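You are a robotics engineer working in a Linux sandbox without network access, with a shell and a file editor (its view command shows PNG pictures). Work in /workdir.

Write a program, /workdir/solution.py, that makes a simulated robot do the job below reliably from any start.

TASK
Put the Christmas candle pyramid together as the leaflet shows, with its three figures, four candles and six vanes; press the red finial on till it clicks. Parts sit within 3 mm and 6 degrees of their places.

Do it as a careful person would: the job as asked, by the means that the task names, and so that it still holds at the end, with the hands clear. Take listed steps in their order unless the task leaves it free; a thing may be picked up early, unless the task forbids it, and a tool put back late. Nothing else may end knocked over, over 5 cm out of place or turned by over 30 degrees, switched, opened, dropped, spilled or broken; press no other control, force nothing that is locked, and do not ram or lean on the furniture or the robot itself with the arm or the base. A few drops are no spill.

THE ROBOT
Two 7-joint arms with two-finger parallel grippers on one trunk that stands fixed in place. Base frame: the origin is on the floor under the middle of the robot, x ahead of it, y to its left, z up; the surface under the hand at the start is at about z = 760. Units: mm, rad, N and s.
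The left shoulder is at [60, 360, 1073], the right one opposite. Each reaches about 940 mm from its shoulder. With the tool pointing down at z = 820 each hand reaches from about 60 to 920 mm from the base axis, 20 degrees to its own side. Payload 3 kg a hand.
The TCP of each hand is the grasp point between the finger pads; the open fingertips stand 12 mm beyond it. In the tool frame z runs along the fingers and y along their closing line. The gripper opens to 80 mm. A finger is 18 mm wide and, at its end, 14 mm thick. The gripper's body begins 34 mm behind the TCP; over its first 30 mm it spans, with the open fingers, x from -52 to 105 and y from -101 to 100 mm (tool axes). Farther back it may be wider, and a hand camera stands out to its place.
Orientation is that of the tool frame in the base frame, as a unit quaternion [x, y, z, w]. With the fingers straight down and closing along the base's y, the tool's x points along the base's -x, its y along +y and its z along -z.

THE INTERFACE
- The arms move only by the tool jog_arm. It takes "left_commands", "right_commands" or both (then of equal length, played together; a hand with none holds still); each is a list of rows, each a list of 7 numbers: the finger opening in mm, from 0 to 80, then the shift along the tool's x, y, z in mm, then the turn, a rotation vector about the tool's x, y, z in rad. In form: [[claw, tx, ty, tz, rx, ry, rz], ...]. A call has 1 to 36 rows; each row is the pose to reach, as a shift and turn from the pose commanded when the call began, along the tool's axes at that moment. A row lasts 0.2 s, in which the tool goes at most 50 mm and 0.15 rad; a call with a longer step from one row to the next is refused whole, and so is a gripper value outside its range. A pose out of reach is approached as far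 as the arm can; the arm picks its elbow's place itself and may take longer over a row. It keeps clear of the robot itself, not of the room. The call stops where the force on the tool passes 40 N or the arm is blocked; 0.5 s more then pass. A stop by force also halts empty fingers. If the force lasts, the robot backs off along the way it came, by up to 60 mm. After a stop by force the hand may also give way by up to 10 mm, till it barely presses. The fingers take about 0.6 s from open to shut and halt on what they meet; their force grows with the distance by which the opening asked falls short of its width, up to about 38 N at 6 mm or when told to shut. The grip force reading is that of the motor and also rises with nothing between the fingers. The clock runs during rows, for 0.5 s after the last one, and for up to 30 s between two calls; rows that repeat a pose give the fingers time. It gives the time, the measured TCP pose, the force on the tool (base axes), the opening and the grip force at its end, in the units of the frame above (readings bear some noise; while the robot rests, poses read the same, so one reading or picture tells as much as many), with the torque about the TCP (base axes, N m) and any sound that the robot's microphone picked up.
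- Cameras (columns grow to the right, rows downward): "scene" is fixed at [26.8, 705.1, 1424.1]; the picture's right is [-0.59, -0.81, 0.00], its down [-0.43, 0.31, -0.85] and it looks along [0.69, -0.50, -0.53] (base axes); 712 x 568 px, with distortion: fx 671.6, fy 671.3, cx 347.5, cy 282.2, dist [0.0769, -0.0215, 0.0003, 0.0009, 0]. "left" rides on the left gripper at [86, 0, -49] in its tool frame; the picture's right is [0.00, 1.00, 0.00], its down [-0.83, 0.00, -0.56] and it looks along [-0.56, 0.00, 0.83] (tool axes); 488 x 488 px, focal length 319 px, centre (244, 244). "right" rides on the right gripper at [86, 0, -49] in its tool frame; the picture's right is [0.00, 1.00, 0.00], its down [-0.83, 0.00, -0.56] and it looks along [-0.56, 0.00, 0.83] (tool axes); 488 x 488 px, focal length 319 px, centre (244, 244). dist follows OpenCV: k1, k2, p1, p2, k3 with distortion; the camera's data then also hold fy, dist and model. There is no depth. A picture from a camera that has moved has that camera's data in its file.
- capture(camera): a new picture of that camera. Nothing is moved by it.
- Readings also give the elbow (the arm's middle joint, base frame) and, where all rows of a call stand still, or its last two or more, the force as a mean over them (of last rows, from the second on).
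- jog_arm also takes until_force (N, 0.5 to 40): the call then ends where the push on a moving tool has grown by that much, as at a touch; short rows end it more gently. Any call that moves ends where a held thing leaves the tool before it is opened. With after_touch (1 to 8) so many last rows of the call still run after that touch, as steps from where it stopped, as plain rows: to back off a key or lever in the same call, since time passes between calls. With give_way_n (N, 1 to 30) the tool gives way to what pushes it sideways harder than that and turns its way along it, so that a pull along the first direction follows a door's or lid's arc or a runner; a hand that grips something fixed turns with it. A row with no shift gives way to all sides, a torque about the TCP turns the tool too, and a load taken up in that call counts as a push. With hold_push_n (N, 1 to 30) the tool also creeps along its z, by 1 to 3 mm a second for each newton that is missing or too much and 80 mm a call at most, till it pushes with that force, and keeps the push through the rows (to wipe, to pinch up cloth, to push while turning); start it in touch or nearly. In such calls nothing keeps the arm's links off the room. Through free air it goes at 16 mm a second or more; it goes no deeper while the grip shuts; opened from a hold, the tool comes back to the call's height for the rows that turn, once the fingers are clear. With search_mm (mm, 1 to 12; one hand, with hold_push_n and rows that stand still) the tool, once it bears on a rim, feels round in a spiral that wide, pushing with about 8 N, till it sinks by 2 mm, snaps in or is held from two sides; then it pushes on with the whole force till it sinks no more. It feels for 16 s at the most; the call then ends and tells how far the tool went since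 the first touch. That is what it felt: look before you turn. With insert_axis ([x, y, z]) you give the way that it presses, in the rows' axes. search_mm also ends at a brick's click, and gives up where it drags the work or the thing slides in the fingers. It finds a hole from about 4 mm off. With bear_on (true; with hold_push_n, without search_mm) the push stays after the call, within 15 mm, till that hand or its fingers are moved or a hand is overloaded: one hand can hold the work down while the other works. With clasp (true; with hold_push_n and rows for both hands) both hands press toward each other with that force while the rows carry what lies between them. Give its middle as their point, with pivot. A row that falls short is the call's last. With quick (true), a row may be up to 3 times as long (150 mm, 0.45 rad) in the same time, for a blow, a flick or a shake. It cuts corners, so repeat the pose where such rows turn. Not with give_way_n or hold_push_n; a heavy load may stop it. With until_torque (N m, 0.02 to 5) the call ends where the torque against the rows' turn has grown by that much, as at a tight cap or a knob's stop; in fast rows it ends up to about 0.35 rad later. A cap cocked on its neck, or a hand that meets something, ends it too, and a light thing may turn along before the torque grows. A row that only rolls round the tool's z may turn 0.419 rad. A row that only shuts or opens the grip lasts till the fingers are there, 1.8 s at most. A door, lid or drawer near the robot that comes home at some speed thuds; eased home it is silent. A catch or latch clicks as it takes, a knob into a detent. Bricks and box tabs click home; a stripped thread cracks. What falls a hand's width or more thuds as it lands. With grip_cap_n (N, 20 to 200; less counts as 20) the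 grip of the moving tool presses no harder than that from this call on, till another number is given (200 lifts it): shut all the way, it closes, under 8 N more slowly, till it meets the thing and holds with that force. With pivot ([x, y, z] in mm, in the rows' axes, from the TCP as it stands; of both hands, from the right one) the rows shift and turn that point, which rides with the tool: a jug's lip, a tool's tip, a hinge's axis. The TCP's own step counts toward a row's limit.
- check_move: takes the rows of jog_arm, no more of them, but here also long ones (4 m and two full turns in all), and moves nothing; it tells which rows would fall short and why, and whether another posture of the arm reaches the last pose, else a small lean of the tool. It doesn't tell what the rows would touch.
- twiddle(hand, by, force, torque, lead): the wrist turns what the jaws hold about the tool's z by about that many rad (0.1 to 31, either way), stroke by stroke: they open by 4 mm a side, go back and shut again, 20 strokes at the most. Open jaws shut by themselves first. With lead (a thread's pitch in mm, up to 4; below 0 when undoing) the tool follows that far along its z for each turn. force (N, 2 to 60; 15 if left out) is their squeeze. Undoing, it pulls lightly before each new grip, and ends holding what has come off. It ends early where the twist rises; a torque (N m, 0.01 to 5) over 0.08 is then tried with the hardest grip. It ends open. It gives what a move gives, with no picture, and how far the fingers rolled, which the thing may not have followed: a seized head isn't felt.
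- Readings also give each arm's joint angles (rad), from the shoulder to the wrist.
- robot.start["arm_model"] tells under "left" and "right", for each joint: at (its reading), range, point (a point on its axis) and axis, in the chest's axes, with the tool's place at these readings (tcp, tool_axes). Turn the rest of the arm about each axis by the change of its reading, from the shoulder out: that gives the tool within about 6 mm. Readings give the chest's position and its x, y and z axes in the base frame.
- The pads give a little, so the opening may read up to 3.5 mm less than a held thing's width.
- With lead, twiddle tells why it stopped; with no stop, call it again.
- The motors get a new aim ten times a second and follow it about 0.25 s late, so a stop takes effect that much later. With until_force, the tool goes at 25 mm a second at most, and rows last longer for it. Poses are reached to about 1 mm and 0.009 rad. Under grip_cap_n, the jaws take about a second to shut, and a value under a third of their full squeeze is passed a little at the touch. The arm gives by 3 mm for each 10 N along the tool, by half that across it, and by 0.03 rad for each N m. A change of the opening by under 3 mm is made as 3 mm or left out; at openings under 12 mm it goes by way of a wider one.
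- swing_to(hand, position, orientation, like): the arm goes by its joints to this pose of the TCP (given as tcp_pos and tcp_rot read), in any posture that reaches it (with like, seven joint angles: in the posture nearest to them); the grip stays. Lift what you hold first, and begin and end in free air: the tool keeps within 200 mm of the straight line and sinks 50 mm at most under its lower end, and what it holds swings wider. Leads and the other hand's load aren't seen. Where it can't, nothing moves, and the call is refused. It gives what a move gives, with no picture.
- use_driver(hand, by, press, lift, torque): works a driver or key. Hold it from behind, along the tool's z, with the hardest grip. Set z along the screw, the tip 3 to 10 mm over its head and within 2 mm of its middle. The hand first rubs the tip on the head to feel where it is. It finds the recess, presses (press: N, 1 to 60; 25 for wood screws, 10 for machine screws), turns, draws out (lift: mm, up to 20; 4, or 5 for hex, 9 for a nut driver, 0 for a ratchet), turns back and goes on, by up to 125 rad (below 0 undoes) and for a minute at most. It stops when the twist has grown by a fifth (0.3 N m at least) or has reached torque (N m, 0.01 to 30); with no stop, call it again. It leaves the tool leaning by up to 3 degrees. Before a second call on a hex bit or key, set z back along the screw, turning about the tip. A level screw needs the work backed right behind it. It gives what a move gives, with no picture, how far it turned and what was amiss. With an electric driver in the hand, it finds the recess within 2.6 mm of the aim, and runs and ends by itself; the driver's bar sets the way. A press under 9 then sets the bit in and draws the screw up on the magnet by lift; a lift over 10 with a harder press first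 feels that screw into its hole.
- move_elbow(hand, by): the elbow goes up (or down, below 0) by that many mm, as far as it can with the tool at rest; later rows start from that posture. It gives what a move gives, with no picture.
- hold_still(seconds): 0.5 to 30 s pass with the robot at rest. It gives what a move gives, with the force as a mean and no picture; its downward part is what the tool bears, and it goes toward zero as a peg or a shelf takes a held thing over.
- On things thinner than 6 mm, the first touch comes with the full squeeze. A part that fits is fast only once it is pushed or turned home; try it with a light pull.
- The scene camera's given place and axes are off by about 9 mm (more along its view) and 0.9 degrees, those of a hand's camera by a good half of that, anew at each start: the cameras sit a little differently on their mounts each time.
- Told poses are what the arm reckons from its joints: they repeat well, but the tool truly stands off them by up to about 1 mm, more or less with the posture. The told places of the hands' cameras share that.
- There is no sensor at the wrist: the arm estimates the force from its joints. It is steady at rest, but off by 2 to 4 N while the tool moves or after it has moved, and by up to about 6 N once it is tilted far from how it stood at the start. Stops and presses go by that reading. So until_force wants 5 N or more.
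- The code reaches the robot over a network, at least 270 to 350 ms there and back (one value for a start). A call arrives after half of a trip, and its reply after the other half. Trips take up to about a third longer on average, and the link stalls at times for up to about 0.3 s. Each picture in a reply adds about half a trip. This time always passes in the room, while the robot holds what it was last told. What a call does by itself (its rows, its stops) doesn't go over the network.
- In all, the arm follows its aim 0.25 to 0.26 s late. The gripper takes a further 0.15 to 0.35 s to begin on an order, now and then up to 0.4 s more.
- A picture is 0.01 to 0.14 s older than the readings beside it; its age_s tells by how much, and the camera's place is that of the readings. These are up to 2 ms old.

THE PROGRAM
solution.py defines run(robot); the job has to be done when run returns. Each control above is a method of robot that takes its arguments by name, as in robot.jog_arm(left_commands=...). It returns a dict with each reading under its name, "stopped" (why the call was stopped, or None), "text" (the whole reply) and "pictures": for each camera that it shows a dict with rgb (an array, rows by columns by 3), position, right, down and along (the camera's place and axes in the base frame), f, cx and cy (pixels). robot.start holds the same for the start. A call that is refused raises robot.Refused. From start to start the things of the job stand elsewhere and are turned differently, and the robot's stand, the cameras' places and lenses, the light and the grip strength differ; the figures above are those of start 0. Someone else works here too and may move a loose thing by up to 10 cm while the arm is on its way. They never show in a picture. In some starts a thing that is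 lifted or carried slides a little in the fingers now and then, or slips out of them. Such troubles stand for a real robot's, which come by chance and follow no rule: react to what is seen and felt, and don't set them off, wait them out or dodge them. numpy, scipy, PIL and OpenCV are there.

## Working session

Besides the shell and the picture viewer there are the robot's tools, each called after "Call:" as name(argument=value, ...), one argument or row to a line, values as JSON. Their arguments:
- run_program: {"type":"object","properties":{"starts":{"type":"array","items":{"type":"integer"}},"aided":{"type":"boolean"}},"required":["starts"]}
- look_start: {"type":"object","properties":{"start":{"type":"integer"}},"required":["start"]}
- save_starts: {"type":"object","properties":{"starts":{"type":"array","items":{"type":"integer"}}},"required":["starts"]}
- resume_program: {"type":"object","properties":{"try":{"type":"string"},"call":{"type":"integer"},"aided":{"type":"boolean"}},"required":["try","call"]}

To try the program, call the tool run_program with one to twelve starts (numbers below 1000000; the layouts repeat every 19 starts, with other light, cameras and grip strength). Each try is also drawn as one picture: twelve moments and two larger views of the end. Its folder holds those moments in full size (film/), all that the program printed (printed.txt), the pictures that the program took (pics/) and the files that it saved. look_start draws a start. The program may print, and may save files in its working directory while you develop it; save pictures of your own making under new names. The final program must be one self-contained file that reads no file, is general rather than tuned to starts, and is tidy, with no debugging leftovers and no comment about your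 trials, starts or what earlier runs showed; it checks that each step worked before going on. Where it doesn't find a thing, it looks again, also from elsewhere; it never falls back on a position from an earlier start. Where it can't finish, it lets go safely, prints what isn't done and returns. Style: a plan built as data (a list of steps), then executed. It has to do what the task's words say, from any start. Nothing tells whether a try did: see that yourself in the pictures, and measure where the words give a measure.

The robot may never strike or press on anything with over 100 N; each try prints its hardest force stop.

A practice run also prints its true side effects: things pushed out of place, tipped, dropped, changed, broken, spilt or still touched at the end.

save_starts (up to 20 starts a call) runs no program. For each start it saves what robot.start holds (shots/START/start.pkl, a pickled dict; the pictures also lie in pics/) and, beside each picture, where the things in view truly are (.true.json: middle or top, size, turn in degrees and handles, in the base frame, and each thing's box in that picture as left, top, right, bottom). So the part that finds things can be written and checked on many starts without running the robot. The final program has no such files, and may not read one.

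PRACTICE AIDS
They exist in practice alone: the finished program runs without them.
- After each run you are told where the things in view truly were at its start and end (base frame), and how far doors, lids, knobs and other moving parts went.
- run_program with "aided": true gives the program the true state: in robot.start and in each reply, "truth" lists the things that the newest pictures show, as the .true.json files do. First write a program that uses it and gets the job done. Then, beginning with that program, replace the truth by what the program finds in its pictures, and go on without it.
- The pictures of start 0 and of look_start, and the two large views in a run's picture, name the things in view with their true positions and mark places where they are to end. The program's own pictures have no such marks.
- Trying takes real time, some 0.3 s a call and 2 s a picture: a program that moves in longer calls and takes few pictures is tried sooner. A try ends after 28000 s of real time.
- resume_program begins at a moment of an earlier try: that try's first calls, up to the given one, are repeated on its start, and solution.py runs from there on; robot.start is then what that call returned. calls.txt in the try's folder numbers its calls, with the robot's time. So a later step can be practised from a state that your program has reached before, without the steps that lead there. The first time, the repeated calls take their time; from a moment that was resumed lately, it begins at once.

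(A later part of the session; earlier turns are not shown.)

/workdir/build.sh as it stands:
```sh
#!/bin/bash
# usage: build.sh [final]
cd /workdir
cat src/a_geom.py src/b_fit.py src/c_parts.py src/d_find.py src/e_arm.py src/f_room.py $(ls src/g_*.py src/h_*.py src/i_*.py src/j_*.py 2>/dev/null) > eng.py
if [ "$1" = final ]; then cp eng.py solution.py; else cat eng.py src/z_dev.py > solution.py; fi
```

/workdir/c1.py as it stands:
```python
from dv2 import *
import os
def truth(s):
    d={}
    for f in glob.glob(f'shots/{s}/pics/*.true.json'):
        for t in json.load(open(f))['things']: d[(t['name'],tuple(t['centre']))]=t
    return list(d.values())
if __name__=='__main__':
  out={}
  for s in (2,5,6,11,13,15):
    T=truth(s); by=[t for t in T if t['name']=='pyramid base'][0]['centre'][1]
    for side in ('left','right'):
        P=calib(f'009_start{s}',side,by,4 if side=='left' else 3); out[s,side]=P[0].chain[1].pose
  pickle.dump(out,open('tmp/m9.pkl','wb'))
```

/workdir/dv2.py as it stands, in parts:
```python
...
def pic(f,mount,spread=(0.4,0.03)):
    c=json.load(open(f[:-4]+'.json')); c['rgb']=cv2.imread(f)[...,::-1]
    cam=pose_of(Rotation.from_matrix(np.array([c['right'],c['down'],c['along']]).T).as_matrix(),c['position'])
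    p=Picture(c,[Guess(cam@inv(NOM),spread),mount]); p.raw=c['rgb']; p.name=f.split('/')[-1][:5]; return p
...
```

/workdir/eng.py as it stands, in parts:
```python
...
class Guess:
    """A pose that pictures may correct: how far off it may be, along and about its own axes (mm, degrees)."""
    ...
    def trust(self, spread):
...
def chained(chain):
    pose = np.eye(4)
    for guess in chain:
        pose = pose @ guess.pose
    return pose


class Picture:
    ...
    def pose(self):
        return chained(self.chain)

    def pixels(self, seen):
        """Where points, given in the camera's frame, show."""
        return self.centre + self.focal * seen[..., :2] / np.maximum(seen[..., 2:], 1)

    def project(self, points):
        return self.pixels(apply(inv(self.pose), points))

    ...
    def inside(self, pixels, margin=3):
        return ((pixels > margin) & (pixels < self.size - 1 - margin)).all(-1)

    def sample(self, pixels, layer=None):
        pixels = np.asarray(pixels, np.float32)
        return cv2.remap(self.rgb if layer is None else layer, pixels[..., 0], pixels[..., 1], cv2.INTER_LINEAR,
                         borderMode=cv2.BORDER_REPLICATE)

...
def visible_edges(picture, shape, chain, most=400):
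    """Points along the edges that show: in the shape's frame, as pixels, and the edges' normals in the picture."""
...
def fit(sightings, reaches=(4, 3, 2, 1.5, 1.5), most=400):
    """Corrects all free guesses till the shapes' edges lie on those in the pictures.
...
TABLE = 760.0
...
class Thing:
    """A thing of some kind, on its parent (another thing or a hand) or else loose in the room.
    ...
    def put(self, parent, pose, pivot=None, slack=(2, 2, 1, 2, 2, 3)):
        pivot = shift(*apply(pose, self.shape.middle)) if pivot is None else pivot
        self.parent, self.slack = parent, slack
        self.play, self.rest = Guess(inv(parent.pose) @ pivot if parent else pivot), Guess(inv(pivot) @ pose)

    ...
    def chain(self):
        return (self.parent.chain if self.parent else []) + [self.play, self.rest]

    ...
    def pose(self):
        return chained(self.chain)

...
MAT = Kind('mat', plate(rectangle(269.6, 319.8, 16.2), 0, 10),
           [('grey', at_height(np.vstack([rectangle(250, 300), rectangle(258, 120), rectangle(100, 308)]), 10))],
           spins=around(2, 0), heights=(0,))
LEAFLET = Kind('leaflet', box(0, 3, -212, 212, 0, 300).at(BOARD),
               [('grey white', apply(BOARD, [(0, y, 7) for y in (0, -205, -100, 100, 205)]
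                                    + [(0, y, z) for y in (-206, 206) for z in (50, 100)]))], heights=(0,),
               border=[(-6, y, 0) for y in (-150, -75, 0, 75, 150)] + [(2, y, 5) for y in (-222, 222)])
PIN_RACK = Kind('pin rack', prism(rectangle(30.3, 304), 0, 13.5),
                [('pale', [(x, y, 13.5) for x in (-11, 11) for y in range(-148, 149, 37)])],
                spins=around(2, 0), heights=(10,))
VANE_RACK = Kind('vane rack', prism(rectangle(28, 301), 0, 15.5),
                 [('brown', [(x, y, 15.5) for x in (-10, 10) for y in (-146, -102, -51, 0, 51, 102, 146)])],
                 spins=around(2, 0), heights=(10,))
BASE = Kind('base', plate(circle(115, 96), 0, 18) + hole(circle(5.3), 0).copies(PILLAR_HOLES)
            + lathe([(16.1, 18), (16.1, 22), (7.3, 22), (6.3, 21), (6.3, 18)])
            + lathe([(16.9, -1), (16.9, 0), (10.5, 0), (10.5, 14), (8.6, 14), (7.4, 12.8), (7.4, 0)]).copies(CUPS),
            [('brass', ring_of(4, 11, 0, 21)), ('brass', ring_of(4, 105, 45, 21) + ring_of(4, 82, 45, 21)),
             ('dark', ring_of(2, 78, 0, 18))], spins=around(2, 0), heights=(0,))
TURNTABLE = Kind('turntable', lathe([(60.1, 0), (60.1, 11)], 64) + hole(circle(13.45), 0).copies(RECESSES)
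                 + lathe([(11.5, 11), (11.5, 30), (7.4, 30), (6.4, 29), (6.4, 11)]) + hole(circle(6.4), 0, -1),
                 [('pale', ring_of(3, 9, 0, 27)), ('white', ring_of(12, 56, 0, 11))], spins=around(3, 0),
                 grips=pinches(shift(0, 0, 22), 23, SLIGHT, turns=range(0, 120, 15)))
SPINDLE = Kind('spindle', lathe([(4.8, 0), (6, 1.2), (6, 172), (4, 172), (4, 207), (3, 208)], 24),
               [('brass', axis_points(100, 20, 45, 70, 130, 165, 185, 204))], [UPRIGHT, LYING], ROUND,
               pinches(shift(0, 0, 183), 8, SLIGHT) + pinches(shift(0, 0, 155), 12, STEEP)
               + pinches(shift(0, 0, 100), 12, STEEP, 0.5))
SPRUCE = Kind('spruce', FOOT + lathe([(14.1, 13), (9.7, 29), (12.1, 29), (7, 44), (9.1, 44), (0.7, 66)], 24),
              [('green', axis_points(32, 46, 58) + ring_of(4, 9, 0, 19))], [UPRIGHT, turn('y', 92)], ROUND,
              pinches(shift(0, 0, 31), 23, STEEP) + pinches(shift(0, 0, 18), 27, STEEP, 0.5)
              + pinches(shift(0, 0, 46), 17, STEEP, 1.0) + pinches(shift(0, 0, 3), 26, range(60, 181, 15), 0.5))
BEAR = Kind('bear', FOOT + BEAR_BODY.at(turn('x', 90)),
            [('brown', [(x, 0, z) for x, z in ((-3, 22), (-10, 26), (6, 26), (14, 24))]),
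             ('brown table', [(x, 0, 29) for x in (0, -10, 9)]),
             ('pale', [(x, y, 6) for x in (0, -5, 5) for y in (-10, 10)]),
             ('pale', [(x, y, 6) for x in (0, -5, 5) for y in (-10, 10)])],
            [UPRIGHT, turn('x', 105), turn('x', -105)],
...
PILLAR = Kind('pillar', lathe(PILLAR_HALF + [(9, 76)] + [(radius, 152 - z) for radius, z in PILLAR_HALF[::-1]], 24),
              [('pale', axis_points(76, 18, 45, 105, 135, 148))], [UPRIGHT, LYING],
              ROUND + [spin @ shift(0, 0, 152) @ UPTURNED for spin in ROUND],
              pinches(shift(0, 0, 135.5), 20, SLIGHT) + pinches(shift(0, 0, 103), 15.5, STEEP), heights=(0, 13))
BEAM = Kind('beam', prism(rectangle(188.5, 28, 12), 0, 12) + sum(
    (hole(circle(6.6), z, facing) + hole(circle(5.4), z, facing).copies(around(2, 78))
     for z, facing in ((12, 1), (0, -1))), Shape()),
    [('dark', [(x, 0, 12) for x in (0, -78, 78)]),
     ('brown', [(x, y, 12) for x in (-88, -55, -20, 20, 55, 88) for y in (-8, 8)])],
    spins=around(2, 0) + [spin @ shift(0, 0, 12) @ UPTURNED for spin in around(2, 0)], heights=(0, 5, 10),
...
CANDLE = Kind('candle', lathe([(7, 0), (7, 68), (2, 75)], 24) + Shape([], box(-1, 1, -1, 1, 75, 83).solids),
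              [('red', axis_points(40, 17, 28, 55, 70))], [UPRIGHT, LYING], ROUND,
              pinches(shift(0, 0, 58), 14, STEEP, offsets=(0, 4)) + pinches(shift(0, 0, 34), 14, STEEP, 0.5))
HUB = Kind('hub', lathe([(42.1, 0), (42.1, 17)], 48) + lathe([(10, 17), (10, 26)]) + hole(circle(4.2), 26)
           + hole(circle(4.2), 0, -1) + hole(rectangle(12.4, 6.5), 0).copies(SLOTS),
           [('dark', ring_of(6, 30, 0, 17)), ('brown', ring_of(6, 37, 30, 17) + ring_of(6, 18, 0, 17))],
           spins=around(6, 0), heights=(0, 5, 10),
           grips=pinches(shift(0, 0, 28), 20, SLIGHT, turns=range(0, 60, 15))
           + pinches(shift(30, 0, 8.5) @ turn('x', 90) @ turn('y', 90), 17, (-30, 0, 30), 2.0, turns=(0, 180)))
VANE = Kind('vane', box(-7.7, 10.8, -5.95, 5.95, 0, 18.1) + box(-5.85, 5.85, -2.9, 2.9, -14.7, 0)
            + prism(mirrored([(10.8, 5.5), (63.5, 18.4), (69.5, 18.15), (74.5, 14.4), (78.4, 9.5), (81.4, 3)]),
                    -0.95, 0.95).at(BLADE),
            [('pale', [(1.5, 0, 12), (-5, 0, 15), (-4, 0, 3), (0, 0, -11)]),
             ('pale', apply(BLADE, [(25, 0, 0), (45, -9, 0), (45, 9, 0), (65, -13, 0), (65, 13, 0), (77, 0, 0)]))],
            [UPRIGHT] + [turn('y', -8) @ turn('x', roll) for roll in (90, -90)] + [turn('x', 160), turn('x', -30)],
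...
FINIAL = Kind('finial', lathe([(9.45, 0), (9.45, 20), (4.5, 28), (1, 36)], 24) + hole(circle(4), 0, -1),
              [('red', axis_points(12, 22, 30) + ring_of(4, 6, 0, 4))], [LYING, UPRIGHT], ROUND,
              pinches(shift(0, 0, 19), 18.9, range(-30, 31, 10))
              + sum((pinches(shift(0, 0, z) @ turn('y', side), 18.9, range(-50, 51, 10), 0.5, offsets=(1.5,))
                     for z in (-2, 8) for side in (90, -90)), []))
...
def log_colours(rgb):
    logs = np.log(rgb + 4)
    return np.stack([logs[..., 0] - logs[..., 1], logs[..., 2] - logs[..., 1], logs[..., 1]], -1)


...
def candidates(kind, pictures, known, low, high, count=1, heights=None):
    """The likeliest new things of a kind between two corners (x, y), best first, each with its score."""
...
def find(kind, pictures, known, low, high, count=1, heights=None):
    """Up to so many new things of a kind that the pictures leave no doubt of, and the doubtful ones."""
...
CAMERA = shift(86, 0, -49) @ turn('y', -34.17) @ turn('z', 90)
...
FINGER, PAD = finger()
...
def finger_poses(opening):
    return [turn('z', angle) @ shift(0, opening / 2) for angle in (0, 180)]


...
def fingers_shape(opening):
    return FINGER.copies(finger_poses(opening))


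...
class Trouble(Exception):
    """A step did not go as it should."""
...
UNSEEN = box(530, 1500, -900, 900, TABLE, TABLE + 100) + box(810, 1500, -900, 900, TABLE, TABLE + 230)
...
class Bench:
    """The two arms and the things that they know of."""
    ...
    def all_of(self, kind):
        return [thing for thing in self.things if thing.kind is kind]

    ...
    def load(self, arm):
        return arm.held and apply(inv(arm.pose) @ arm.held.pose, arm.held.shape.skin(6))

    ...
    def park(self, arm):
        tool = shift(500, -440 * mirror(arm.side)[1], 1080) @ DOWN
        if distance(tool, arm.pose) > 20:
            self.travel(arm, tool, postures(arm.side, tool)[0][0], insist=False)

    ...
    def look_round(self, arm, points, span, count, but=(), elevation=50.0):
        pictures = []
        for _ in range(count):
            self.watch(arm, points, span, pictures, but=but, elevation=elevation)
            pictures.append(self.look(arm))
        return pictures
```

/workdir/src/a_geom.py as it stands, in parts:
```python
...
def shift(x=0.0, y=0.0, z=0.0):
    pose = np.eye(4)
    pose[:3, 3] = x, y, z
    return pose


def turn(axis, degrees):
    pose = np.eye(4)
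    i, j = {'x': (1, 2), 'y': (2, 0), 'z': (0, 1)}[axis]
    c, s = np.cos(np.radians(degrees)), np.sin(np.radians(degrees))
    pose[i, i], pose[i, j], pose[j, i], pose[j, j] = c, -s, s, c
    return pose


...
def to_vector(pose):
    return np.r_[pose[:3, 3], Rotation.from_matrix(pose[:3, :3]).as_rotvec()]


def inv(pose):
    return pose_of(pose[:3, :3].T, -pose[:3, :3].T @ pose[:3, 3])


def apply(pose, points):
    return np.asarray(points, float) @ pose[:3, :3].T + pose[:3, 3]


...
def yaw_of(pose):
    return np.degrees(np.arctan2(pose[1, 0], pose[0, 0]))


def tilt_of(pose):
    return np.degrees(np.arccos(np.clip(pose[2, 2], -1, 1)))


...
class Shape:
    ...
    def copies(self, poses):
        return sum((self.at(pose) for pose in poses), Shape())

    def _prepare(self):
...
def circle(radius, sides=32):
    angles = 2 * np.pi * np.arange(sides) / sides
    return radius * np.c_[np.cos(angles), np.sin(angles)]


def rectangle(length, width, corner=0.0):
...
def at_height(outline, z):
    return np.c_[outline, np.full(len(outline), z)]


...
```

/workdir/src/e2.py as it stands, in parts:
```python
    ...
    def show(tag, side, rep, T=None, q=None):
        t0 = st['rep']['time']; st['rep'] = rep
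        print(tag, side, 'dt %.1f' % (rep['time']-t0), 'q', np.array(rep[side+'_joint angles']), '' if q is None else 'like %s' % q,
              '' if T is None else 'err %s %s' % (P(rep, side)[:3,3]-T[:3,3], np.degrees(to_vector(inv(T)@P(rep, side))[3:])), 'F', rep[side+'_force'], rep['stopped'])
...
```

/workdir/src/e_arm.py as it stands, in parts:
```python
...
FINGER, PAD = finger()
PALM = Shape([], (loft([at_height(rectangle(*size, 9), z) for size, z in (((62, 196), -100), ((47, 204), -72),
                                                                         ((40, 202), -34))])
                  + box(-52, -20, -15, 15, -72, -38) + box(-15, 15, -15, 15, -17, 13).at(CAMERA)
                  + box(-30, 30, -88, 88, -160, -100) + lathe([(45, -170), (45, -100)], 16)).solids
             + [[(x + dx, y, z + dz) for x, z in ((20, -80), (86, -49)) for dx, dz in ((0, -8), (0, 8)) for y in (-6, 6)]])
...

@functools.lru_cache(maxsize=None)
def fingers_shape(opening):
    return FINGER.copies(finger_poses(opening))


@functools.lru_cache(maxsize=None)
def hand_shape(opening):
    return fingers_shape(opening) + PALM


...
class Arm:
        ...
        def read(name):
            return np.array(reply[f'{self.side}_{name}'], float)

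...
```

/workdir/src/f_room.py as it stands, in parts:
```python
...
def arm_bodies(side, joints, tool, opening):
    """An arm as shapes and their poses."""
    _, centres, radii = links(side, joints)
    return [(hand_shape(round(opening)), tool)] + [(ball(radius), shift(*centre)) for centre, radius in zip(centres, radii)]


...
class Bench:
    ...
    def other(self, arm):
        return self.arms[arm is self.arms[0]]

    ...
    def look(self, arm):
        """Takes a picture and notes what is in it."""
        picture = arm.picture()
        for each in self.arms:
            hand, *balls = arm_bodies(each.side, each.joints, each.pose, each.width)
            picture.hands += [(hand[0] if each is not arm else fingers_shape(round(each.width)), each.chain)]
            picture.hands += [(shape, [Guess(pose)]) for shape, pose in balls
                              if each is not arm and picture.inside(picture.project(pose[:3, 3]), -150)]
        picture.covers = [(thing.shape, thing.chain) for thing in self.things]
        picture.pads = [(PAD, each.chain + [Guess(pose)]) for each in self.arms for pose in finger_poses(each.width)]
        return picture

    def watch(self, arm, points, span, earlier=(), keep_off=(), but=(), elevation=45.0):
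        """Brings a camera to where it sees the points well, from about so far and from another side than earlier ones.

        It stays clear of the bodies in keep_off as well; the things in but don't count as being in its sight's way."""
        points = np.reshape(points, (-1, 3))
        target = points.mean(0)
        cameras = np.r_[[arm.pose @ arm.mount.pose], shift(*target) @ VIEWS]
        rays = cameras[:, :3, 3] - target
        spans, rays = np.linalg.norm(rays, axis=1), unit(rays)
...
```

View /workdir/tmp/a.png

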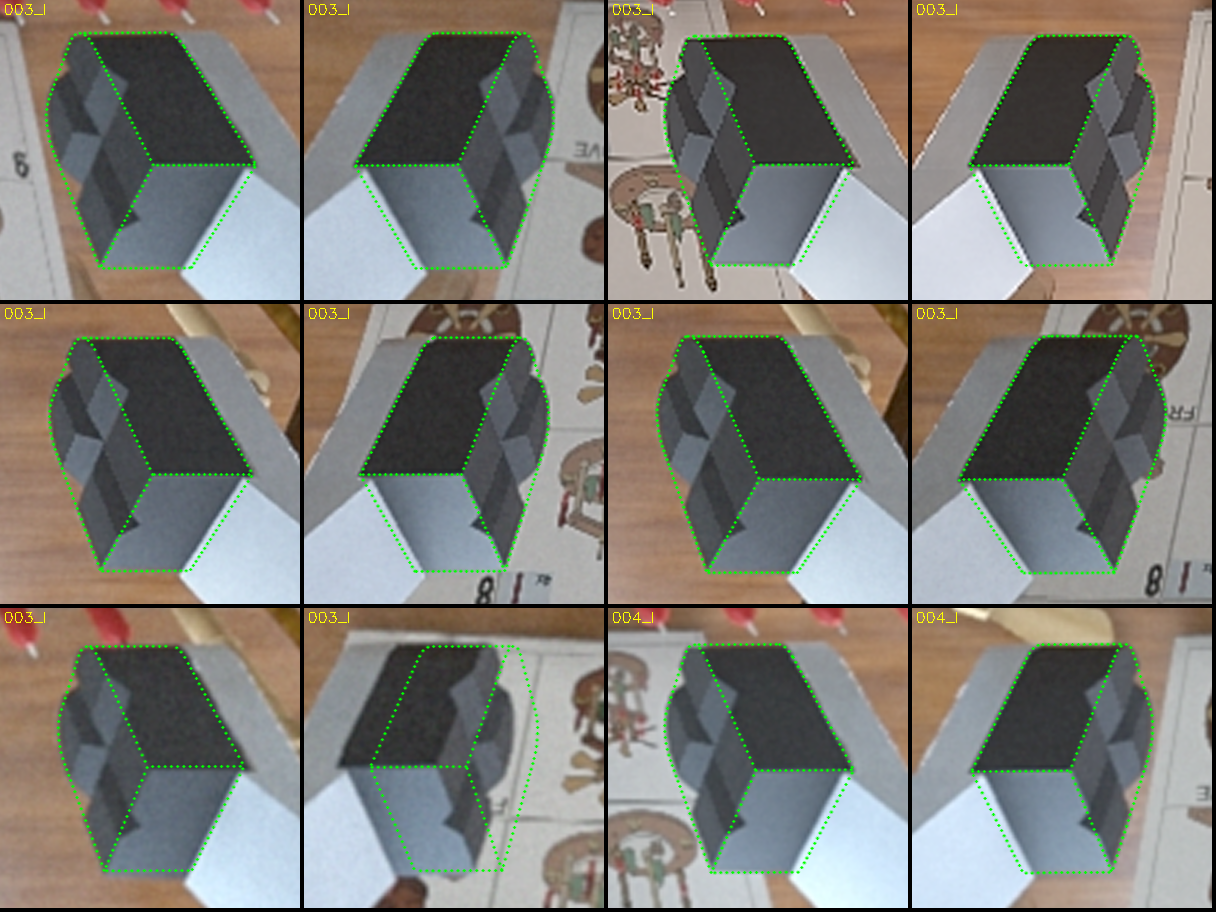

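```bash
cd /workdir; cat > src/g_survey.py <<'EOF'


# ---------------------------------------------------------------- calibrating the cameras and surveying the table

NEAR, FAR = 535, 1030
LEFT_KIT = [(MAT, 1), (PIN_RACK, 1), (TURNTABLE, 1), (CANDLE, 4), (PILLAR, 2), (SPINDLE, 1), (SPRUCE, 2), (BEAR, 1)]
RIGHT_KIT = [(MAT, 1), (VANE_RACK, 1), (HUB, 1), (BEAM, 1), (VANE, 6), (FINIAL, 1)]


def own_pads(pictures):
    return [(picture, shape, chain) for picture in pictures for shape, chain in picture.pads if chain[0] is picture.chain[0]]


def calibrate_on_pads(arm, pictures):
    """Finds the camera's place on the hand, and its colour cast, from the open fingers in its pictures."""
    tries = []
    for offset in itertools.product((-6, 0, 6), (-4, 4), (-12, 0, 12)):
        arm.mount.pose = CAMERA @ shift(*offset)
        arm.mount.trust((10, 0.01))
        tries.append((fit(own_pads(pictures), (12, 9, 6, 4, 3, 2), 80)[0].mean(), offset, arm.mount.pose))
    arm.mount.pose = max(tries)[2]
    arm.mount.trust(None)
    shanks = [apply(pose, (10.5, y, z)) for pose in finger_poses(arm.width) for y in (13, 15, 17) for z in (-15, -17)]
    colours = np.vstack([picture.sample(picture.project(apply(picture.chain[0].pose, shanks))[None])[0] for picture in pictures])
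    arm.cast = (np.median(log_colours(colours), axis=0) - (-0.07, 0.08, 0)) * (1, 1, 0)
    for picture in pictures:
        picture.cast = arm.cast


def calibrate_on_base(arm, base, pictures, slack):
    """Refines the camera's place and axes so that all its views of the base agree; gives the share that matches."""
    for count in range(1, len(pictures) + 1):
        arm.mount.trust((1.5, 0.7))
        base.play.trust(slack)
        for picture in pictures:
            picture.chain[0].trust((0.4, 0.03))
        shares, _ = fit([(picture, base.shape, base.chain) for picture in pictures[:count]] + own_pads(pictures[:2]),
                        (10, 8, 6, 4, 3, 2, 1.5))
    for guess in [arm.mount, base.play] + [picture.chain[0] for picture in pictures]:
        guess.trust(None)
    return shares[:len(pictures)].min()


def square_round(middle, half):
    return np.add(middle, at_height(rectangle(2 * half, 2 * half), 0))


def take_in(bench, pictures, things):
    """Adds things to the bench, and to what the pictures show."""
    bench.things += things
    for picture in pictures:
        picture.covers = picture.covers + [(thing.shape, thing.chain) for thing in things]


def find_base(bench):
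    """Finds the base and calibrates both cameras on it; gives the pictures that this took."""
    left, right = bench.arms
    pictures = []
    for arm in (right, left):
        first = bench.look(arm)
        bench.park(arm)
        calibrate_on_pads(arm, [first, bench.look(arm)])
    for y in (50, 300, -150):
        pictures += bench.look_round(left, square_round((780, y, TABLE), 100), 450, 1)
        for base in candidates(BASE, pictures, [], (NEAR, -600), (FAR, 600))[:1]:
            if base.score > 0.3:
                views = bench.look_round(left, square_round(base.middle, 80), 280, 4)
                if calibrate_on_base(left, base, views, (10, 10, 0.05, 0.01, 0.01, 5)) > 0.4:
                    bench.park(left)
                    more = bench.look_round(right, square_round(base.middle, 80), 280, 4)
                    if calibrate_on_base(right, base, more, (0.5, 0.5, 0.05, 0.01, 0.01, 0.1)) < 0.4:
                        raise Trouble('the right camera could not be calibrated')
                    base.put(None, min((base.pose @ spin for spin in BASE.spins), key=lambda pose: -pose[0, 1]),
                             slack=(0.2, 0.2, 0.02, 0.01, 0.01, 0.05))
                    take_in(bench, pictures + views + more, [base])
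                    return pictures + views + more
    raise Trouble('the base was not found')


def survey(bench):
    """Finds all the parts and what holds them."""
    middle = find_base(bench)
    base = bench.all_of(BASE)[0]
    y = base.middle[1]
    take_in(bench, middle, candidates(LEAFLET, middle, bench.things, (850, y - 300), (1200, y + 300))[:1])
    for arm, kit, sign in ((bench.arms[1], RIGHT_KIT, -1), (bench.arms[0], LEFT_KIT, 1)):
        pictures = (bench.look_round(arm, square_round((790, y + sign * 330, TABLE + 30), 100), 350, 4)
                    + bench.look_round(arm, square_round((720, y + sign * 200, TABLE), 100), 300, 2))
        low, high = (NEAR, min(y - sign * 100, y + sign * 600)), (FAR, max(y - sign * 100, y + sign * 600))
        for kind, count in kit:
            sure, doubtful = find(kind, pictures, bench.things, low, high, count)
            print(kind.name, ['%.2f' % t.score for t in sure], ['%.2f' % t.score for t in doubtful[:2]], 'MISSING' * (len(sure) < count))
            take_in(bench, pictures, sure)
        bench.park(arm)
    bench.fixed.remove(UNSEEN)
EOF
cat > src/z_dev.py <<'EOF'


# ================================================================ development only
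import io, os, pickle, time
np.set_printoptions(precision=2, suppress=True, linewidth=170)
KINDS = {k.name: k for k in list(globals().values()) if isinstance(k, Kind)}
NAMED = {n: globals()[n] for n in ('TABLE_TOP', 'BEYOND', 'UNSEEN', 'PAD')}


class Proxy:
    def __init__(self, robot, calls=0):
        self.__dict__.update(robot_=robot, calls=calls, start=robot.start, Refused=robot.Refused, last=robot.start)

    def __getattr__(self, name):
        def call(**kw):
            self.calls += 1
            reply = getattr(self.robot_, name)(**kw)
            if 'time' in reply: self.last = reply
            return reply
        return call


class Saver(pickle.Pickler):
    def persistent_id(self, o):
        if isinstance(o, Kind): return ('kind', o.name)
        if isinstance(o, Proxy) or type(o).__name__ == 'Fake': return ('robot', 0)
        if isinstance(o, Shape):
            for n, s in NAMED.items():
                if s is o: return ('named', n)
            for k in KINDS.values():
                if k.shape is o: return ('shape', k.name)


class Loader(pickle.Unpickler):
    def persistent_load(self, p):
        return {'kind': lambda: KINDS[p[1]], 'robot': lambda: self.robot, 'named': lambda: NAMED[p[1]],
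                'shape': lambda: KINDS[p[1]].shape._prepare()}[p[0]]()

    def find_class(self, module, name):
        return globals()[name] if name in globals() and isinstance(globals()[name], type) and 'numpy' not in module else super().find_class(module, name)


def save(obj, name):
    import sys, types
    mod = sys.modules.setdefault(__name__, types.ModuleType(__name__))
    for n, v in list(globals().items()):
        if isinstance(v, type) and getattr(v, '__module__', None) == __name__: setattr(mod, n, v)
    with open(name, 'wb') as f: Saver(f).dump(obj)


def restore(name, robot=None):
    with open(name, 'rb') as f:
        loader = Loader(f); loader.robot = robot
        return loader.load()


def pp(T): return '%s yaw %.1f tilt %.1f' % (T[:3, 3], yaw_of(T), tilt_of(T))


def overlay(p, items, size=488, full=True, pad=14):
    pts = [visible_edges(p, s, c, 900)[1] for s, c in items]
    P = np.vstack(pts + [np.zeros((0, 2))])
    if full or not len(pts[0]): lo = np.zeros(2); w = p.size.max()
    else: Q = pts[0]; w = max((Q.max(0) - Q.min(0)).max() + 2 * pad, 150); lo = (Q.max(0) + Q.min(0)) / 2 - w / 2
    s = size / w
    im = cv2.warpAffine(np.ascontiguousarray(p.rgb.astype('u1')[..., ::-1]), np.array([[s, 0, -lo[0] * s], [0, s, -lo[1] * s]]), (size, size), flags=cv2.INTER_CUBIC)
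    im = (255 * (im / 255.) ** 0.8).astype('u1')
    for q in (P - lo) * s: cv2.circle(im, tuple(int(round(v * 8)) for v in q), 6 if s > 2 else 2, (0, 255, 0), -1, cv2.LINE_AA, 3)
    return im


def sheet(ims, cols, name):
    ims = ims + [ims[0] * 0] * (-len(ims) % cols)
    cv2.imwrite(name, np.vstack([np.hstack(ims[i:i + cols]) for i in range(0, len(ims), cols)]))


def run(robot):
    robot = Proxy(robot); bench = Bench(robot); taken = []
    look = Bench.look
    def logged(self, arm):
        p = look(self, arm); taken.append(p); return p
    Bench.look = logged
    t = time.time()
    try: survey(bench)
    finally:
        print('calls', robot.calls, 'sim', robot.last['time'], 'real', time.time() - t, 'cpu', time.process_time())
        for arm in bench.arms: print(arm.side, to_vector(inv(CAMERA) @ arm.mount.pose) * [1, 1, 1, 57.3, 57.3, 57.3], arm.cast)
        for thing in bench.things: print(thing.kind.name, thing.middle, 'yaw %.0f tilt %.0f' % (yaw_of(thing.pose), tilt_of(thing.pose)))
        sheet([overlay(p, [(t.shape, t.chain) for t in bench.things], 330) for p in taken[4:]], 6, 'survey.png')
        for p in taken: p.rgb = p.rgb.astype('f2')
        save((bench, taken), 'survey.pkl')
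EOF
./build.sh; cat > cal_t.py <<'EOF'
from c1 import *
import types,time
M=pickle.load(open('tmp/m9.pkl','rb')); ims=[]
for s in (2,5,6,11,13,15):
    by=[t for t in truth(s) if t['name']=='pyramid base'][0]['centre'][1]; base=Thing(BASE,shift(773,by-2,760)@turn('z',-89))
    for side in ('left','right'):
        t=time.time(); arm=types.SimpleNamespace(mount=Guess(CAMERA),width=80); P=[pic(f,arm.mount,None) for f in sorted(glob.glob(f'runs/009_start{s}/pics/*_{side}.png'))[:9]]
        for p in P: p.pads=[(PAD,[p.chain[0],Guess(f)]) for f in finger_poses(80)]; p.hands=[(fingers_shape(80),p.chain[:1])]
        calibrate_on_pads(arm,P[:2]); m1=arm.mount.pose
        sh=calibrate_on_base(arm,base,P[1:5] if side=='left' else P[1:4],(10,10,.05,.01,.01,5) if side=='left' else (.5,.5,.05,.01,.01,.1))
        F=log_colours(P[0].rgb); ref=np.median(np.vstack([F[450:460,15:25].reshape(-1,3),F[450:460,463:473].reshape(-1,3)]),0)
        print(s,side,'%.2f'%sh,to_vector(inv(CAMERA)@m1)[:3],to_vector(inv(CAMERA)@arm.mount.pose)*[1,1,1,1e3,1e3,1e3],to_vector(inv(CAMERA)@M[s,side])[:3],pp(base.pose),arm.cast,ref[:2]+(.07,-.08),'%.1fs'%(time.time()-t),P[0].focal)
EOF
python cal_t.py
```

```text
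2 left 0.17 [ 6.  4. 12.] [ 2.61  6.07  4.2   0.34 -9.61 16.79] [-2.41  6.22  2.87] [772.55 120.5  760.  ] yaw -90.9 tilt 0.0 [-0.02  0.02  0.  ] [-0.01  0.  ] 0.5s 318.8
2 right 0.63 [ 6.  4. 12.] [  7.35   2.75  -1.52   4.09 -17.68  13.18] [ 5.32  1.57 -3.23] [772.33 120.9  759.99] yaw -90.8 tilt 0.0 [-0.03  0.    0.  ] [-0.03  0.01] 0.4s 318.8
5 left 0.14 [ 6.  4. 12.] [ 6.13  3.18 -4.04 -3.98 -9.64 20.93] [-0.94  1.5  -7.59] [774.89 118.41 759.99] yaw -91.4 tilt 0.0 [ 0.08 -0.04  0.  ] [ 0.06 -0.03] 0.5s 318.8
5 right 0.64 [ 6.  4. 12.] [  9.47   3.14  13.39  -0.13 -26.54  16.61] [ 7.2   1.81 12.11] [772.42 118.73 759.99] yaw -91.3 tilt 0.0 [ 0.03 -0.07  0.  ] [-0.06  0.02] 0.3s 318.8
6 left 0.66 [ 6.  4. 12.] [-2.21  0.74 -0.46  2.    4.89  1.98] [-3.79 -0.21 -1.28] [771.72  20.43 759.99] yaw -90.3 tilt 0.0 [-0. -0.  0.] [-0.   -0.01] 0.5s 318.8
6 right 0.20 [ 6.  4. 12.] [  6.3    0.05  14.35  -1.45 -25.3  -15.89] [-4.59 -1.55  8.35] [771.48  20.79 760.  ] yaw -90.3 tilt 0.0 [-0.01 -0.    0.  ] [-0.02 -0.01] 0.3s 318.8
11 left 0.62 [ 6.  4. 12.] [ 0.86  0.11  5.17 -1.31  5.24  0.27] [ 0.19 -0.38  4.54] [770.81  19.1  760.  ] yaw -90.3 tilt 0.0 [-0.01  0.    0.  ] [-0.01 -0.  ] 0.5s 318.8
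11 right 0.50 [ 6.  4. 12.] [ 2.29 -0.38  1.51  6.72  2.47 -0.81] [ 1.38 -0.63  0.67] [770.59  19.6  759.99] yaw -90.3 tilt 0.0 [-0.   -0.01  0.  ] [-0.01 -0.01] 0.3s 318.8
13 left 0.15 [ 6.  4. 12.] [  5.65   4.85   4.94 -29.11 -18.13  33.79] [ -3.36   4.19 -17.23] [783.93  20.46 759.99] yaw -91.8 tilt 0.0 [ 0.06 -0.05  0.  ] [ 0.   -0.02] 0.5s 318.8
13 right 0.07 [ 6.  4. 12.] [  5.63   2.79  13.33 -17.66   0.87   4.19] [-1.82  2.41  1.67] [783.74  20.44 759.99] yaw -91.9 tilt 0.0 [-0.01  0.    0.  ] [-0.01 -0.  ] 0.4s 318.8
15 left 0.12 [ 6.  4. 12.] [  6.81   4.07  -4.04  -6.48 -15.36  30.48] [-2.19  2.43 -8.69] [776.28 118.26 759.99] yaw -91.8 tilt 0.0 [-0.02  0.    0.  ] [-0.02 -0.  ] 0.5s 318.8
15 right 0.33 [ 6.  4. 12.] [  2.28   3.87  11.74   9.64 -28.65  27.84] [-1.83  1.32  8.6 ] [774.88 119.04 759.99] yaw -91.8 tilt 0.0 [-0.   -0.01  0.  ] [-0.01 -0.01] 0.3s 318.8
```

```bash
cd /workdir; python - <<'EOF'
p='/workdir/src/e_arm.py'; s=open(p).read()
s=s.replace('''@functools.lru_cache(maxsize=None)
def fingers_shape(opening):
    return FINGER.copies(finger_poses(opening))


@functools.lru_cache(maxsize=None)
def hand_shape(opening):
    return fingers_shape(opening) + PALM
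''','''@functools.lru_cache(maxsize=None)
def hand_shape(opening):
    return FINGER.copies(finger_poses(opening)) + PALM
''')
open(p,'w').write(s)
p='/workdir/src/f_room.py'; s=open(p).read()
a=s.index('        picture = arm.picture()'); b=s.index('    def watch(')
s=s[:a]+'''        picture, other = arm.picture(), self.other(arm)
        picture.hands = [(FINGER, each.chain + [Guess(pose)]) for each in self.arms for pose in finger_poses(each.width)]
        picture.hands += [(PALM, other.chain)] + [
            (shape, [Guess(pose)]) for shape, pose in arm_bodies(other.side, other.joints, other.pose, other.width)[1:]
            if picture.inside(picture.project(pose[:3, 3]), -150)]
        picture.covers = [(thing.shape, thing.chain) for thing in self.things]
        return picture

'''+s[b:]
open(p,'w').write(s)
p='/workdir/src/g_survey.py'; s=open(p).read()
s=s.replace('''    return [(picture, shape, chain) for picture in pictures for shape, chain in picture.pads if chain[0] is picture.chain[0]]''','''    return [(picture, PAD, chain) for picture in pictures for shape, chain in picture.hands
            if shape is FINGER and chain[0] is picture.chain[0]]''')
open(p,'w').write(s)
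p='cal_t.py'; s=open(p).read()
s=s.replace("p.pads=[(PAD,[p.chain[0],Guess(f)]) for f in finger_poses(80)]; p.hands=[(fingers_shape(80),p.chain[:1])]","p.hands=[(FINGER,[p.chain[0],Guess(f)]) for f in finger_poses(80)]")
open(p,'w').write(s)
EOF
./build.sh; python cal_t.py
```

```text
2 left 0.60 [-0.59  4.37 -0.86] [-2.07  6.07  2.72  3.5  -0.56  3.83] [-2.41  6.22  2.87] [769.88 120.1  760.02] yaw -90.0 tilt 0.0 [-0.04  0.02  0.  ] [-0.01  0.  ] 0.9s 318.8
2 right 0.64 [ 4.47  1.64 -2.37] [ 5.43  1.99 -2.47  3.83 -7.29  3.14] [ 5.32  1.57 -3.23] [770.83 120.9  760.02] yaw -90.0 tilt 0.0 [ 0.05 -0.05  0.  ] [-0.03  0.01] 0.8s 318.8
5 left 0.69 [ -0.29   4.47 -10.68] [-1.01  1.9  -7.2  -0.    7.08  1.93] [-0.94  1.5  -7.59] [770.66 119.6  760.  ] yaw -90.0 tilt 0.0 [ 0.08 -0.05  0.  ] [ 0.06 -0.03] 0.9s 318.8
5 right 0.65 [ 6.31  2.13 12.36] [  7.46   1.99  12.51  -0.7  -10.86   1.95] [ 7.2   1.81 12.11] [770.23 119.61 760.  ] yaw -90.1 tilt 0.0 [-0.02 -0.03  0.  ] [-0.06  0.02] 0.7s 318.8
6 left 0.13 [ -7.67  -4.26 -10.8 ] [ -8.54  -3.35 -11.13   9.67   6.55  -2.02] [-3.79 -0.21 -1.28] [762.35  13.81 760.08] yaw -90.0 tilt 0.0 [ 0.04 -0.03  0.  ] [-0.   -0.01] 0.9s 318.8
6 right 0.16 [-4.91 -3.97 13.3 ] [-3.72 -3.75 13.55 12.01 -8.48  5.41] [-4.59 -1.55  8.35] [764.28  14.37 760.07] yaw -90.0 tilt 0.0 [-0.01 -0.01  0.  ] [-0.02 -0.01] 0.8s 318.8
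11 left 0.60 [-1.44  1.93  8.96] [-2.41  2.32  8.34  2.46  6.72 -6.58] [ 0.19 -0.38  4.54] [772.36  16.15 759.92] yaw -89.8 tilt 0.0 [-0.02  0.01  0.  ] [-0.01 -0.  ] 1.0s 318.8
11 right 0.50 [ 2.23 -1.09  0.93] [ 1.45 -0.3   0.51  9.46  5.64 -3.41] [ 1.38 -0.63  0.67] [770.21  18.72 759.93] yaw -90.1 tilt 0.0 [ 0.   -0.02  0.  ] [-0.01 -0.01] 0.7s 318.8
13 left 0.47 [ -3.25   4.63 -11.94] [ -2.7    4.47 -12.11  -0.96  -3.63   2.41] [ -3.36   4.19 -17.23] [773.65  18.98 759.89] yaw -89.9 tilt 0.0 [ 0.   -0.03  0.  ] [ 0.   -0.02] 0.9s 318.8
13 right 0.54 [-1.09  3.39  1.96] [-1.27  3.24  2.06 -1.68  0.41 -2.12] [-1.82  2.41  1.67] [771.07  20.73 759.9 ] yaw -90.2 tilt 0.0 [-0.01 -0.01  0.  ] [-0.01 -0.  ] 0.7s 318.8
15 left 0.61 [-1.6   3.19 -9.1 ] [-1.95  3.13 -8.93  2.35  6.06  5.57] [-2.19  2.43 -8.69] [770.37 120.24 760.02] yaw -90.0 tilt 0.0 [-0.01 -0.    0.  ] [-0.02 -0.  ] 1.0s 318.8
15 right 0.24 [ 1.63 -3.57  1.8 ] [ 2.99 -3.04  2.36 -2.57 -8.88  0.9 ] [-1.83  1.32  8.6 ] [767.03 121.78 760.03] yaw -90.1 tilt 0.0 [-0.01 -0.01  0.  ] [-0.01 -0.01] 0.7s 318.8
```

```bash
cd /workdir; cat > cal_t2.py <<'EOF'
from c1 import *
import types,time
M=pickle.load(open('tmp/m9.pkl','rb')); ims=[]
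def pad_search(P):
    grid=np.array(list(itertools.product(np.arange(-12,12.1,.75),np.arange(-10,10.1,.75),np.arange(-21,21.1,1.5))),np.float32); total=0
    for p,shape,chain in own_pads(P):
        pts,_,n=visible_edges(p,shape,chain,60)
        grey=np.log(cv2.GaussianBlur(p.rgb.mean(2),(0,0),1.0)+30); gy,gx=np.gradient(grey)
        px=p.pixels(apply(inv(p.pose)@chained(chain),pts)[None]-grid[:,None])
        g=p.sample(px,np.dstack([gx,gy])); total=total+np.minimum(np.abs((g*n).sum(-1)),.1).mean(1)
    k=np.argsort(-total); far=np.linalg.norm(grid[k]-grid[k[0]],axis=1)>5
    return grid[k[0]],total[k[0]],total[k[far][0]]
for s in (2,5,6,11,13,15):
    by=[t for t in truth(s) if t['name']=='pyramid base'][0]['centre'][1]
    for side in ('left','right'):
        t=time.time(); arm=types.SimpleNamespace(mount=Guess(CAMERA),width=80); P=[pic(f,arm.mount,None) for f in sorted(glob.glob(f'runs/009_start{s}/pics/*_{side}.png'))[:9]]
        for p in P: p.hands=[(FINGER,[p.chain[0],Guess(f)]) for f in finger_poses(80)]
        o,a,b=pad_search(P[:2]); print(s,side,o,'%.3f %.3f'%(a,b),to_vector(inv(CAMERA)@M[s,side])[:3],'%.1fs'%(time.time()-t),end=' | ')
        for f in (.97,.98,.99,1,1.01,1.02,1.03):
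            for p in P: p.focal=318.8*f
            arm.mount.pose=CAMERA@shift(*o)@shift(0,0,-100*(f-1)); base=Thing(BASE,shift(770,by,760)@turn('z',-90))
            sh=calibrate_on_base(arm,base,P[1:5] if side=='left' else P[1:4],(10,10,.05,.01,.01,5)); print('%.2f(%.1f,%.1f)'%(sh,base.pose[0,3]-770,base.pose[1,3]-by),end=' ')
        print()
EOF
python cal_t2.py
```

```text
2 left [-2.25  5.75  3.  ] 0.292 0.213 [-2.41  6.22  2.87] 0.7s | 0.30(-2.3,1.2) 0.44(-1.9,1.1) 0.60(-1.2,0.6) 0.60(-0.2,0.3) 0.56(0.9,-0.1) 0.50(2.0,-0.4) 0.43(3.0,-0.6) 
2 right [ 4.5   1.25 -3.  ] 0.298 0.214 [ 5.32  1.57 -3.23] 0.6s | 0.53(-0.9,-0.3) 0.60(-0.3,0.3) 0.64(0.3,0.7) 0.64(1.0,1.1) 0.61(1.8,1.4) 0.54(2.6,1.7) 0.48(3.5,2.1) 
5 left [ 0.   2.  -7.5] 0.301 0.216 [-0.94  1.5  -7.59] 0.6s | 0.43(-1.7,0.8) 0.57(-1.1,0.5) 0.70(-0.3,0.0) 0.68(0.7,-0.3) 0.64(1.8,-0.6) 0.61(2.9,-0.9) 0.53(4.0,-1.2) 
5 right [ 6.  2. 12.] 0.266 0.176 [ 7.2   1.81 12.11] 0.7s | 0.49(-1.7,-1.9) 0.56(-1.0,-1.4) 0.64(-0.5,-0.9) 0.65(0.2,-0.5) 0.63(0.9,-0.0) 0.55(1.7,0.5) 0.49(2.6,0.7) 
6 left [-3.   0.5 -1.5] 0.291 0.204 [-3.79 -0.21 -1.28] 0.6s | 0.39(-0.9,1.7) 0.57(-0.3,1.8) 0.65(0.3,1.2) 0.67(1.3,0.5) 0.62(2.2,0.0) 0.57(3.3,-0.4) 0.49(4.2,-0.7) 
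6 right [-5.25 -1.75  9.  ] 0.266 0.188 [-4.59 -1.55  8.35] 0.6s | 0.52(-0.5,-1.4) 0.58(0.1,-1.0) 0.63(0.8,-0.5) 0.66(1.5,0.1) 0.62(2.1,0.8) 0.54(2.8,1.4) 0.47(3.5,2.0) 
11 left [0.75 0.5  4.5 ] 0.311 0.196 [ 0.19 -0.38  4.54] 0.6s | 0.38(-1.5,0.5) 0.52(-1.2,0.3) 0.63(-0.5,-0.4) 0.63(0.5,-0.9) 0.60(1.6,-1.3) 0.54(2.7,-1.5) 0.47(3.8,-1.8) 
11 right [ 2.25 -1.    1.5 ] 0.276 0.207 [ 1.38 -0.63  0.67] 0.7s | 0.41(-2.2,-2.0) 0.48(-1.6,-1.8) 0.51(-0.8,-1.2) 0.50(-0.1,-0.8) 0.47(0.6,-0.4) 0.44(1.3,0.1) 0.39(2.0,0.6) 
13 left [ -3.   5. -12.] 0.287 0.216 [ -3.36   4.19 -17.23] 0.7s | 0.44(1.5,0.6) 0.58(1.9,0.3) 0.61(2.6,-0.2) 0.58(3.5,-0.7) 0.52(4.3,-1.2) 0.44(5.2,-1.5) 0.38(6.1,-1.9) 
13 right [-0.75  3.5   1.5 ] 0.279 0.221 [-1.82  2.41  1.67] 0.6s | 0.42(-1.5,-0.3) 0.50(-0.7,-0.2) 0.55(0.1,0.4) 0.52(0.7,0.9) 0.50(1.3,1.4) 0.48(2.0,1.9) 0.41(2.7,2.4) 
15 left [-1.5  3.5 -9. ] 0.295 0.215 [-2.19  2.43 -8.69] 0.6s | 0.35(-2.0,1.1) 0.45(-1.4,1.0) 0.61(-0.7,0.6) 0.61(0.3,0.2) 0.59(1.4,-0.1) 0.53(2.5,-0.4) 0.46(3.5,-0.7) 
15 right [-3.   0.5  9. ] 0.278 0.189 [-1.83  1.32  8.6 ] 0.6s | 0.48(-0.9,-1.6) 0.54(-0.1,-1.2) 0.59(0.6,-0.7) 0.62(1.3,-0.2) 0.60(2.0,0.4) 0.55(2.7,0.8) 0.47(3.5,1.4) 
```

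```bash
cd /workdir; python - <<'EOF'
p='/workdir/src/g_survey.py'; s=open(p).read()
a=s.index('    tries = []'); b=s.index('    arm.cast = ')
s=s[:a]+'''    offsets = np.mgrid[-15:15.1:0.8, -15:15.1:0.8, -27:27.1:1.5].reshape(3, -1).T.astype(np.float32)
    arm.mount.pose, scores = CAMERA, 0
    for picture, shape, chain in own_pads(pictures):
        points, _, normals = visible_edges(picture, shape, chain, 60)
        slopes = np.dstack(np.gradient(np.log(cv2.GaussianBlur(picture.rgb.mean(2), (0, 0), 1.0) + 30))[::-1])
        seen = apply(inv(picture.pose) @ chained(chain), points).astype(np.float32)
        found = [picture.sample(picture.pixels(seen - part[:, None]), slopes) for part in np.array_split(offsets, 4)]
        scores = scores + np.minimum(np.abs((np.vstack(found) * normals).sum(-1)), 0.1).mean(1)
    arm.mount.pose = CAMERA @ shift(*offsets[scores.argmax()])
    shanks = [apply(pose, (x, 7, z)) for pose in finger_poses(arm.width) for x in (-5, -2, 2, 5) for z in (-10, -12)]
    colours = np.vstack([picture.sample(picture.project(apply(picture.chain[0].pose, shanks))[None])[0]
                         for picture in pictures])
'''+s[b:]
open(p,'w').write(s)
EOF
./build.sh; python cal_t.py
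```

```text
2 left 0.60 [-2.2  5.8  3. ] [-2.17  6.13  2.75  3.97  0.34  3.44] [-2.41  6.22  2.87] [769.92 120.22 760.01] yaw -90.0 tilt 0.0 [-0.02  0.01  0.  ] [-0.01  0.  ] 1.2s 318.8
2 right 0.65 [ 4.2  1.8 -3. ] [ 5.38  1.99 -2.47  3.83 -6.93  2.95] [ 5.32  1.57 -3.23] [770.83 120.96 760.  ] yaw -90.0 tilt 0.0 [-0.03  0.01  0.  ] [-0.03  0.01] 0.9s 318.8
5 left 0.69 [-0.6  1.8 -7.5] [-1.06  1.89 -7.2  -0.08  7.46  1.78] [-0.94  1.5  -7.59] [770.68 119.66 760.  ] yaw -90.0 tilt 0.0 [ 0.05 -0.03  0.  ] [ 0.06 -0.03] 1.0s 318.8
5 right 0.65 [ 6.6  1.8 12. ] [  7.44   1.99  12.51  -0.72 -10.72   1.87] [ 7.2   1.81 12.11] [770.23 119.64 760.  ] yaw -90.1 tilt 0.0 [-0.05  0.01  0.  ] [-0.06  0.02] 0.9s 318.8
6 left 0.66 [-3.   0.2 -1.5] [-3.8   0.45 -1.42  1.47  9.23 -3.42] [-3.79 -0.21 -1.28] [771.22  20.46 760.03] yaw -89.9 tilt 0.0 [-0.   -0.01  0.  ] [-0.   -0.01] 1.1s 318.8
6 right 0.66 [-4.6 -1.4  9. ] [-4.41 -1.46  9.25 -0.45 -3.08  2.53] [-4.59 -1.55  8.35] [771.29  20.38 760.02] yaw -90.0 tilt 0.0 [-0.01 -0.01  0.  ] [-0.02 -0.01] 0.9s 318.8
11 left 0.62 [1.  0.2 4.5] [-0.12  0.27  4.49 -0.55  8.41 -4.06] [ 0.19 -0.38  4.54] [770.54  19.24 760.02] yaw -90.0 tilt 0.0 [ 0.01 -0.01  0.  ] [-0.01 -0.  ] 1.0s 318.8
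11 right 0.50 [ 2.6 -1.4  0. ] [ 1.39 -0.34  0.54  8.88  6.08 -3.56] [ 1.38 -0.63  0.67] [769.9   19.36 760.03] yaw -90.1 tilt 0.0 [ 0.   -0.01  0.  ] [-0.01 -0.01] 0.9s 318.8
13 left 0.47 [ -3.   5. -12.] [ -2.7    4.47 -12.1   -0.95  -3.59   2.4 ] [ -3.36   4.19 -17.23] [773.65  18.98 759.89] yaw -89.9 tilt 0.0 [-0.03 -0.    0.  ] [ 0.   -0.02] 1.0s 318.8
13 right 0.54 [-1.4  3.4  1.5] [-1.28  3.24  2.06 -1.69  0.49 -2.17] [-1.82  2.41  1.67] [771.07  20.74 759.9 ] yaw -90.2 tilt 0.0 [-0.01 -0.01  0.  ] [-0.01 -0.  ] 1.1s 318.8
15 left 0.61 [-1.4  3.4 -9. ] [-1.95  3.13 -8.93  2.35  6.07  5.57] [-2.19  2.43 -8.69] [770.37 120.24 760.02] yaw -90.0 tilt 0.0 [-0.03 -0.01  0.  ] [-0.02 -0.  ] 1.0s 318.8
15 right 0.62 [-3.  1.  9.] [-1.86  1.54  9.35  8.04 -5.33  7.6 ] [-1.83  1.32  8.6 ] [771.04 120.01 760.01] yaw -90.1 tilt 0.0 [ 0.   -0.01  0.  ] [-0.01 -0.01] 0.8s 318.8
```

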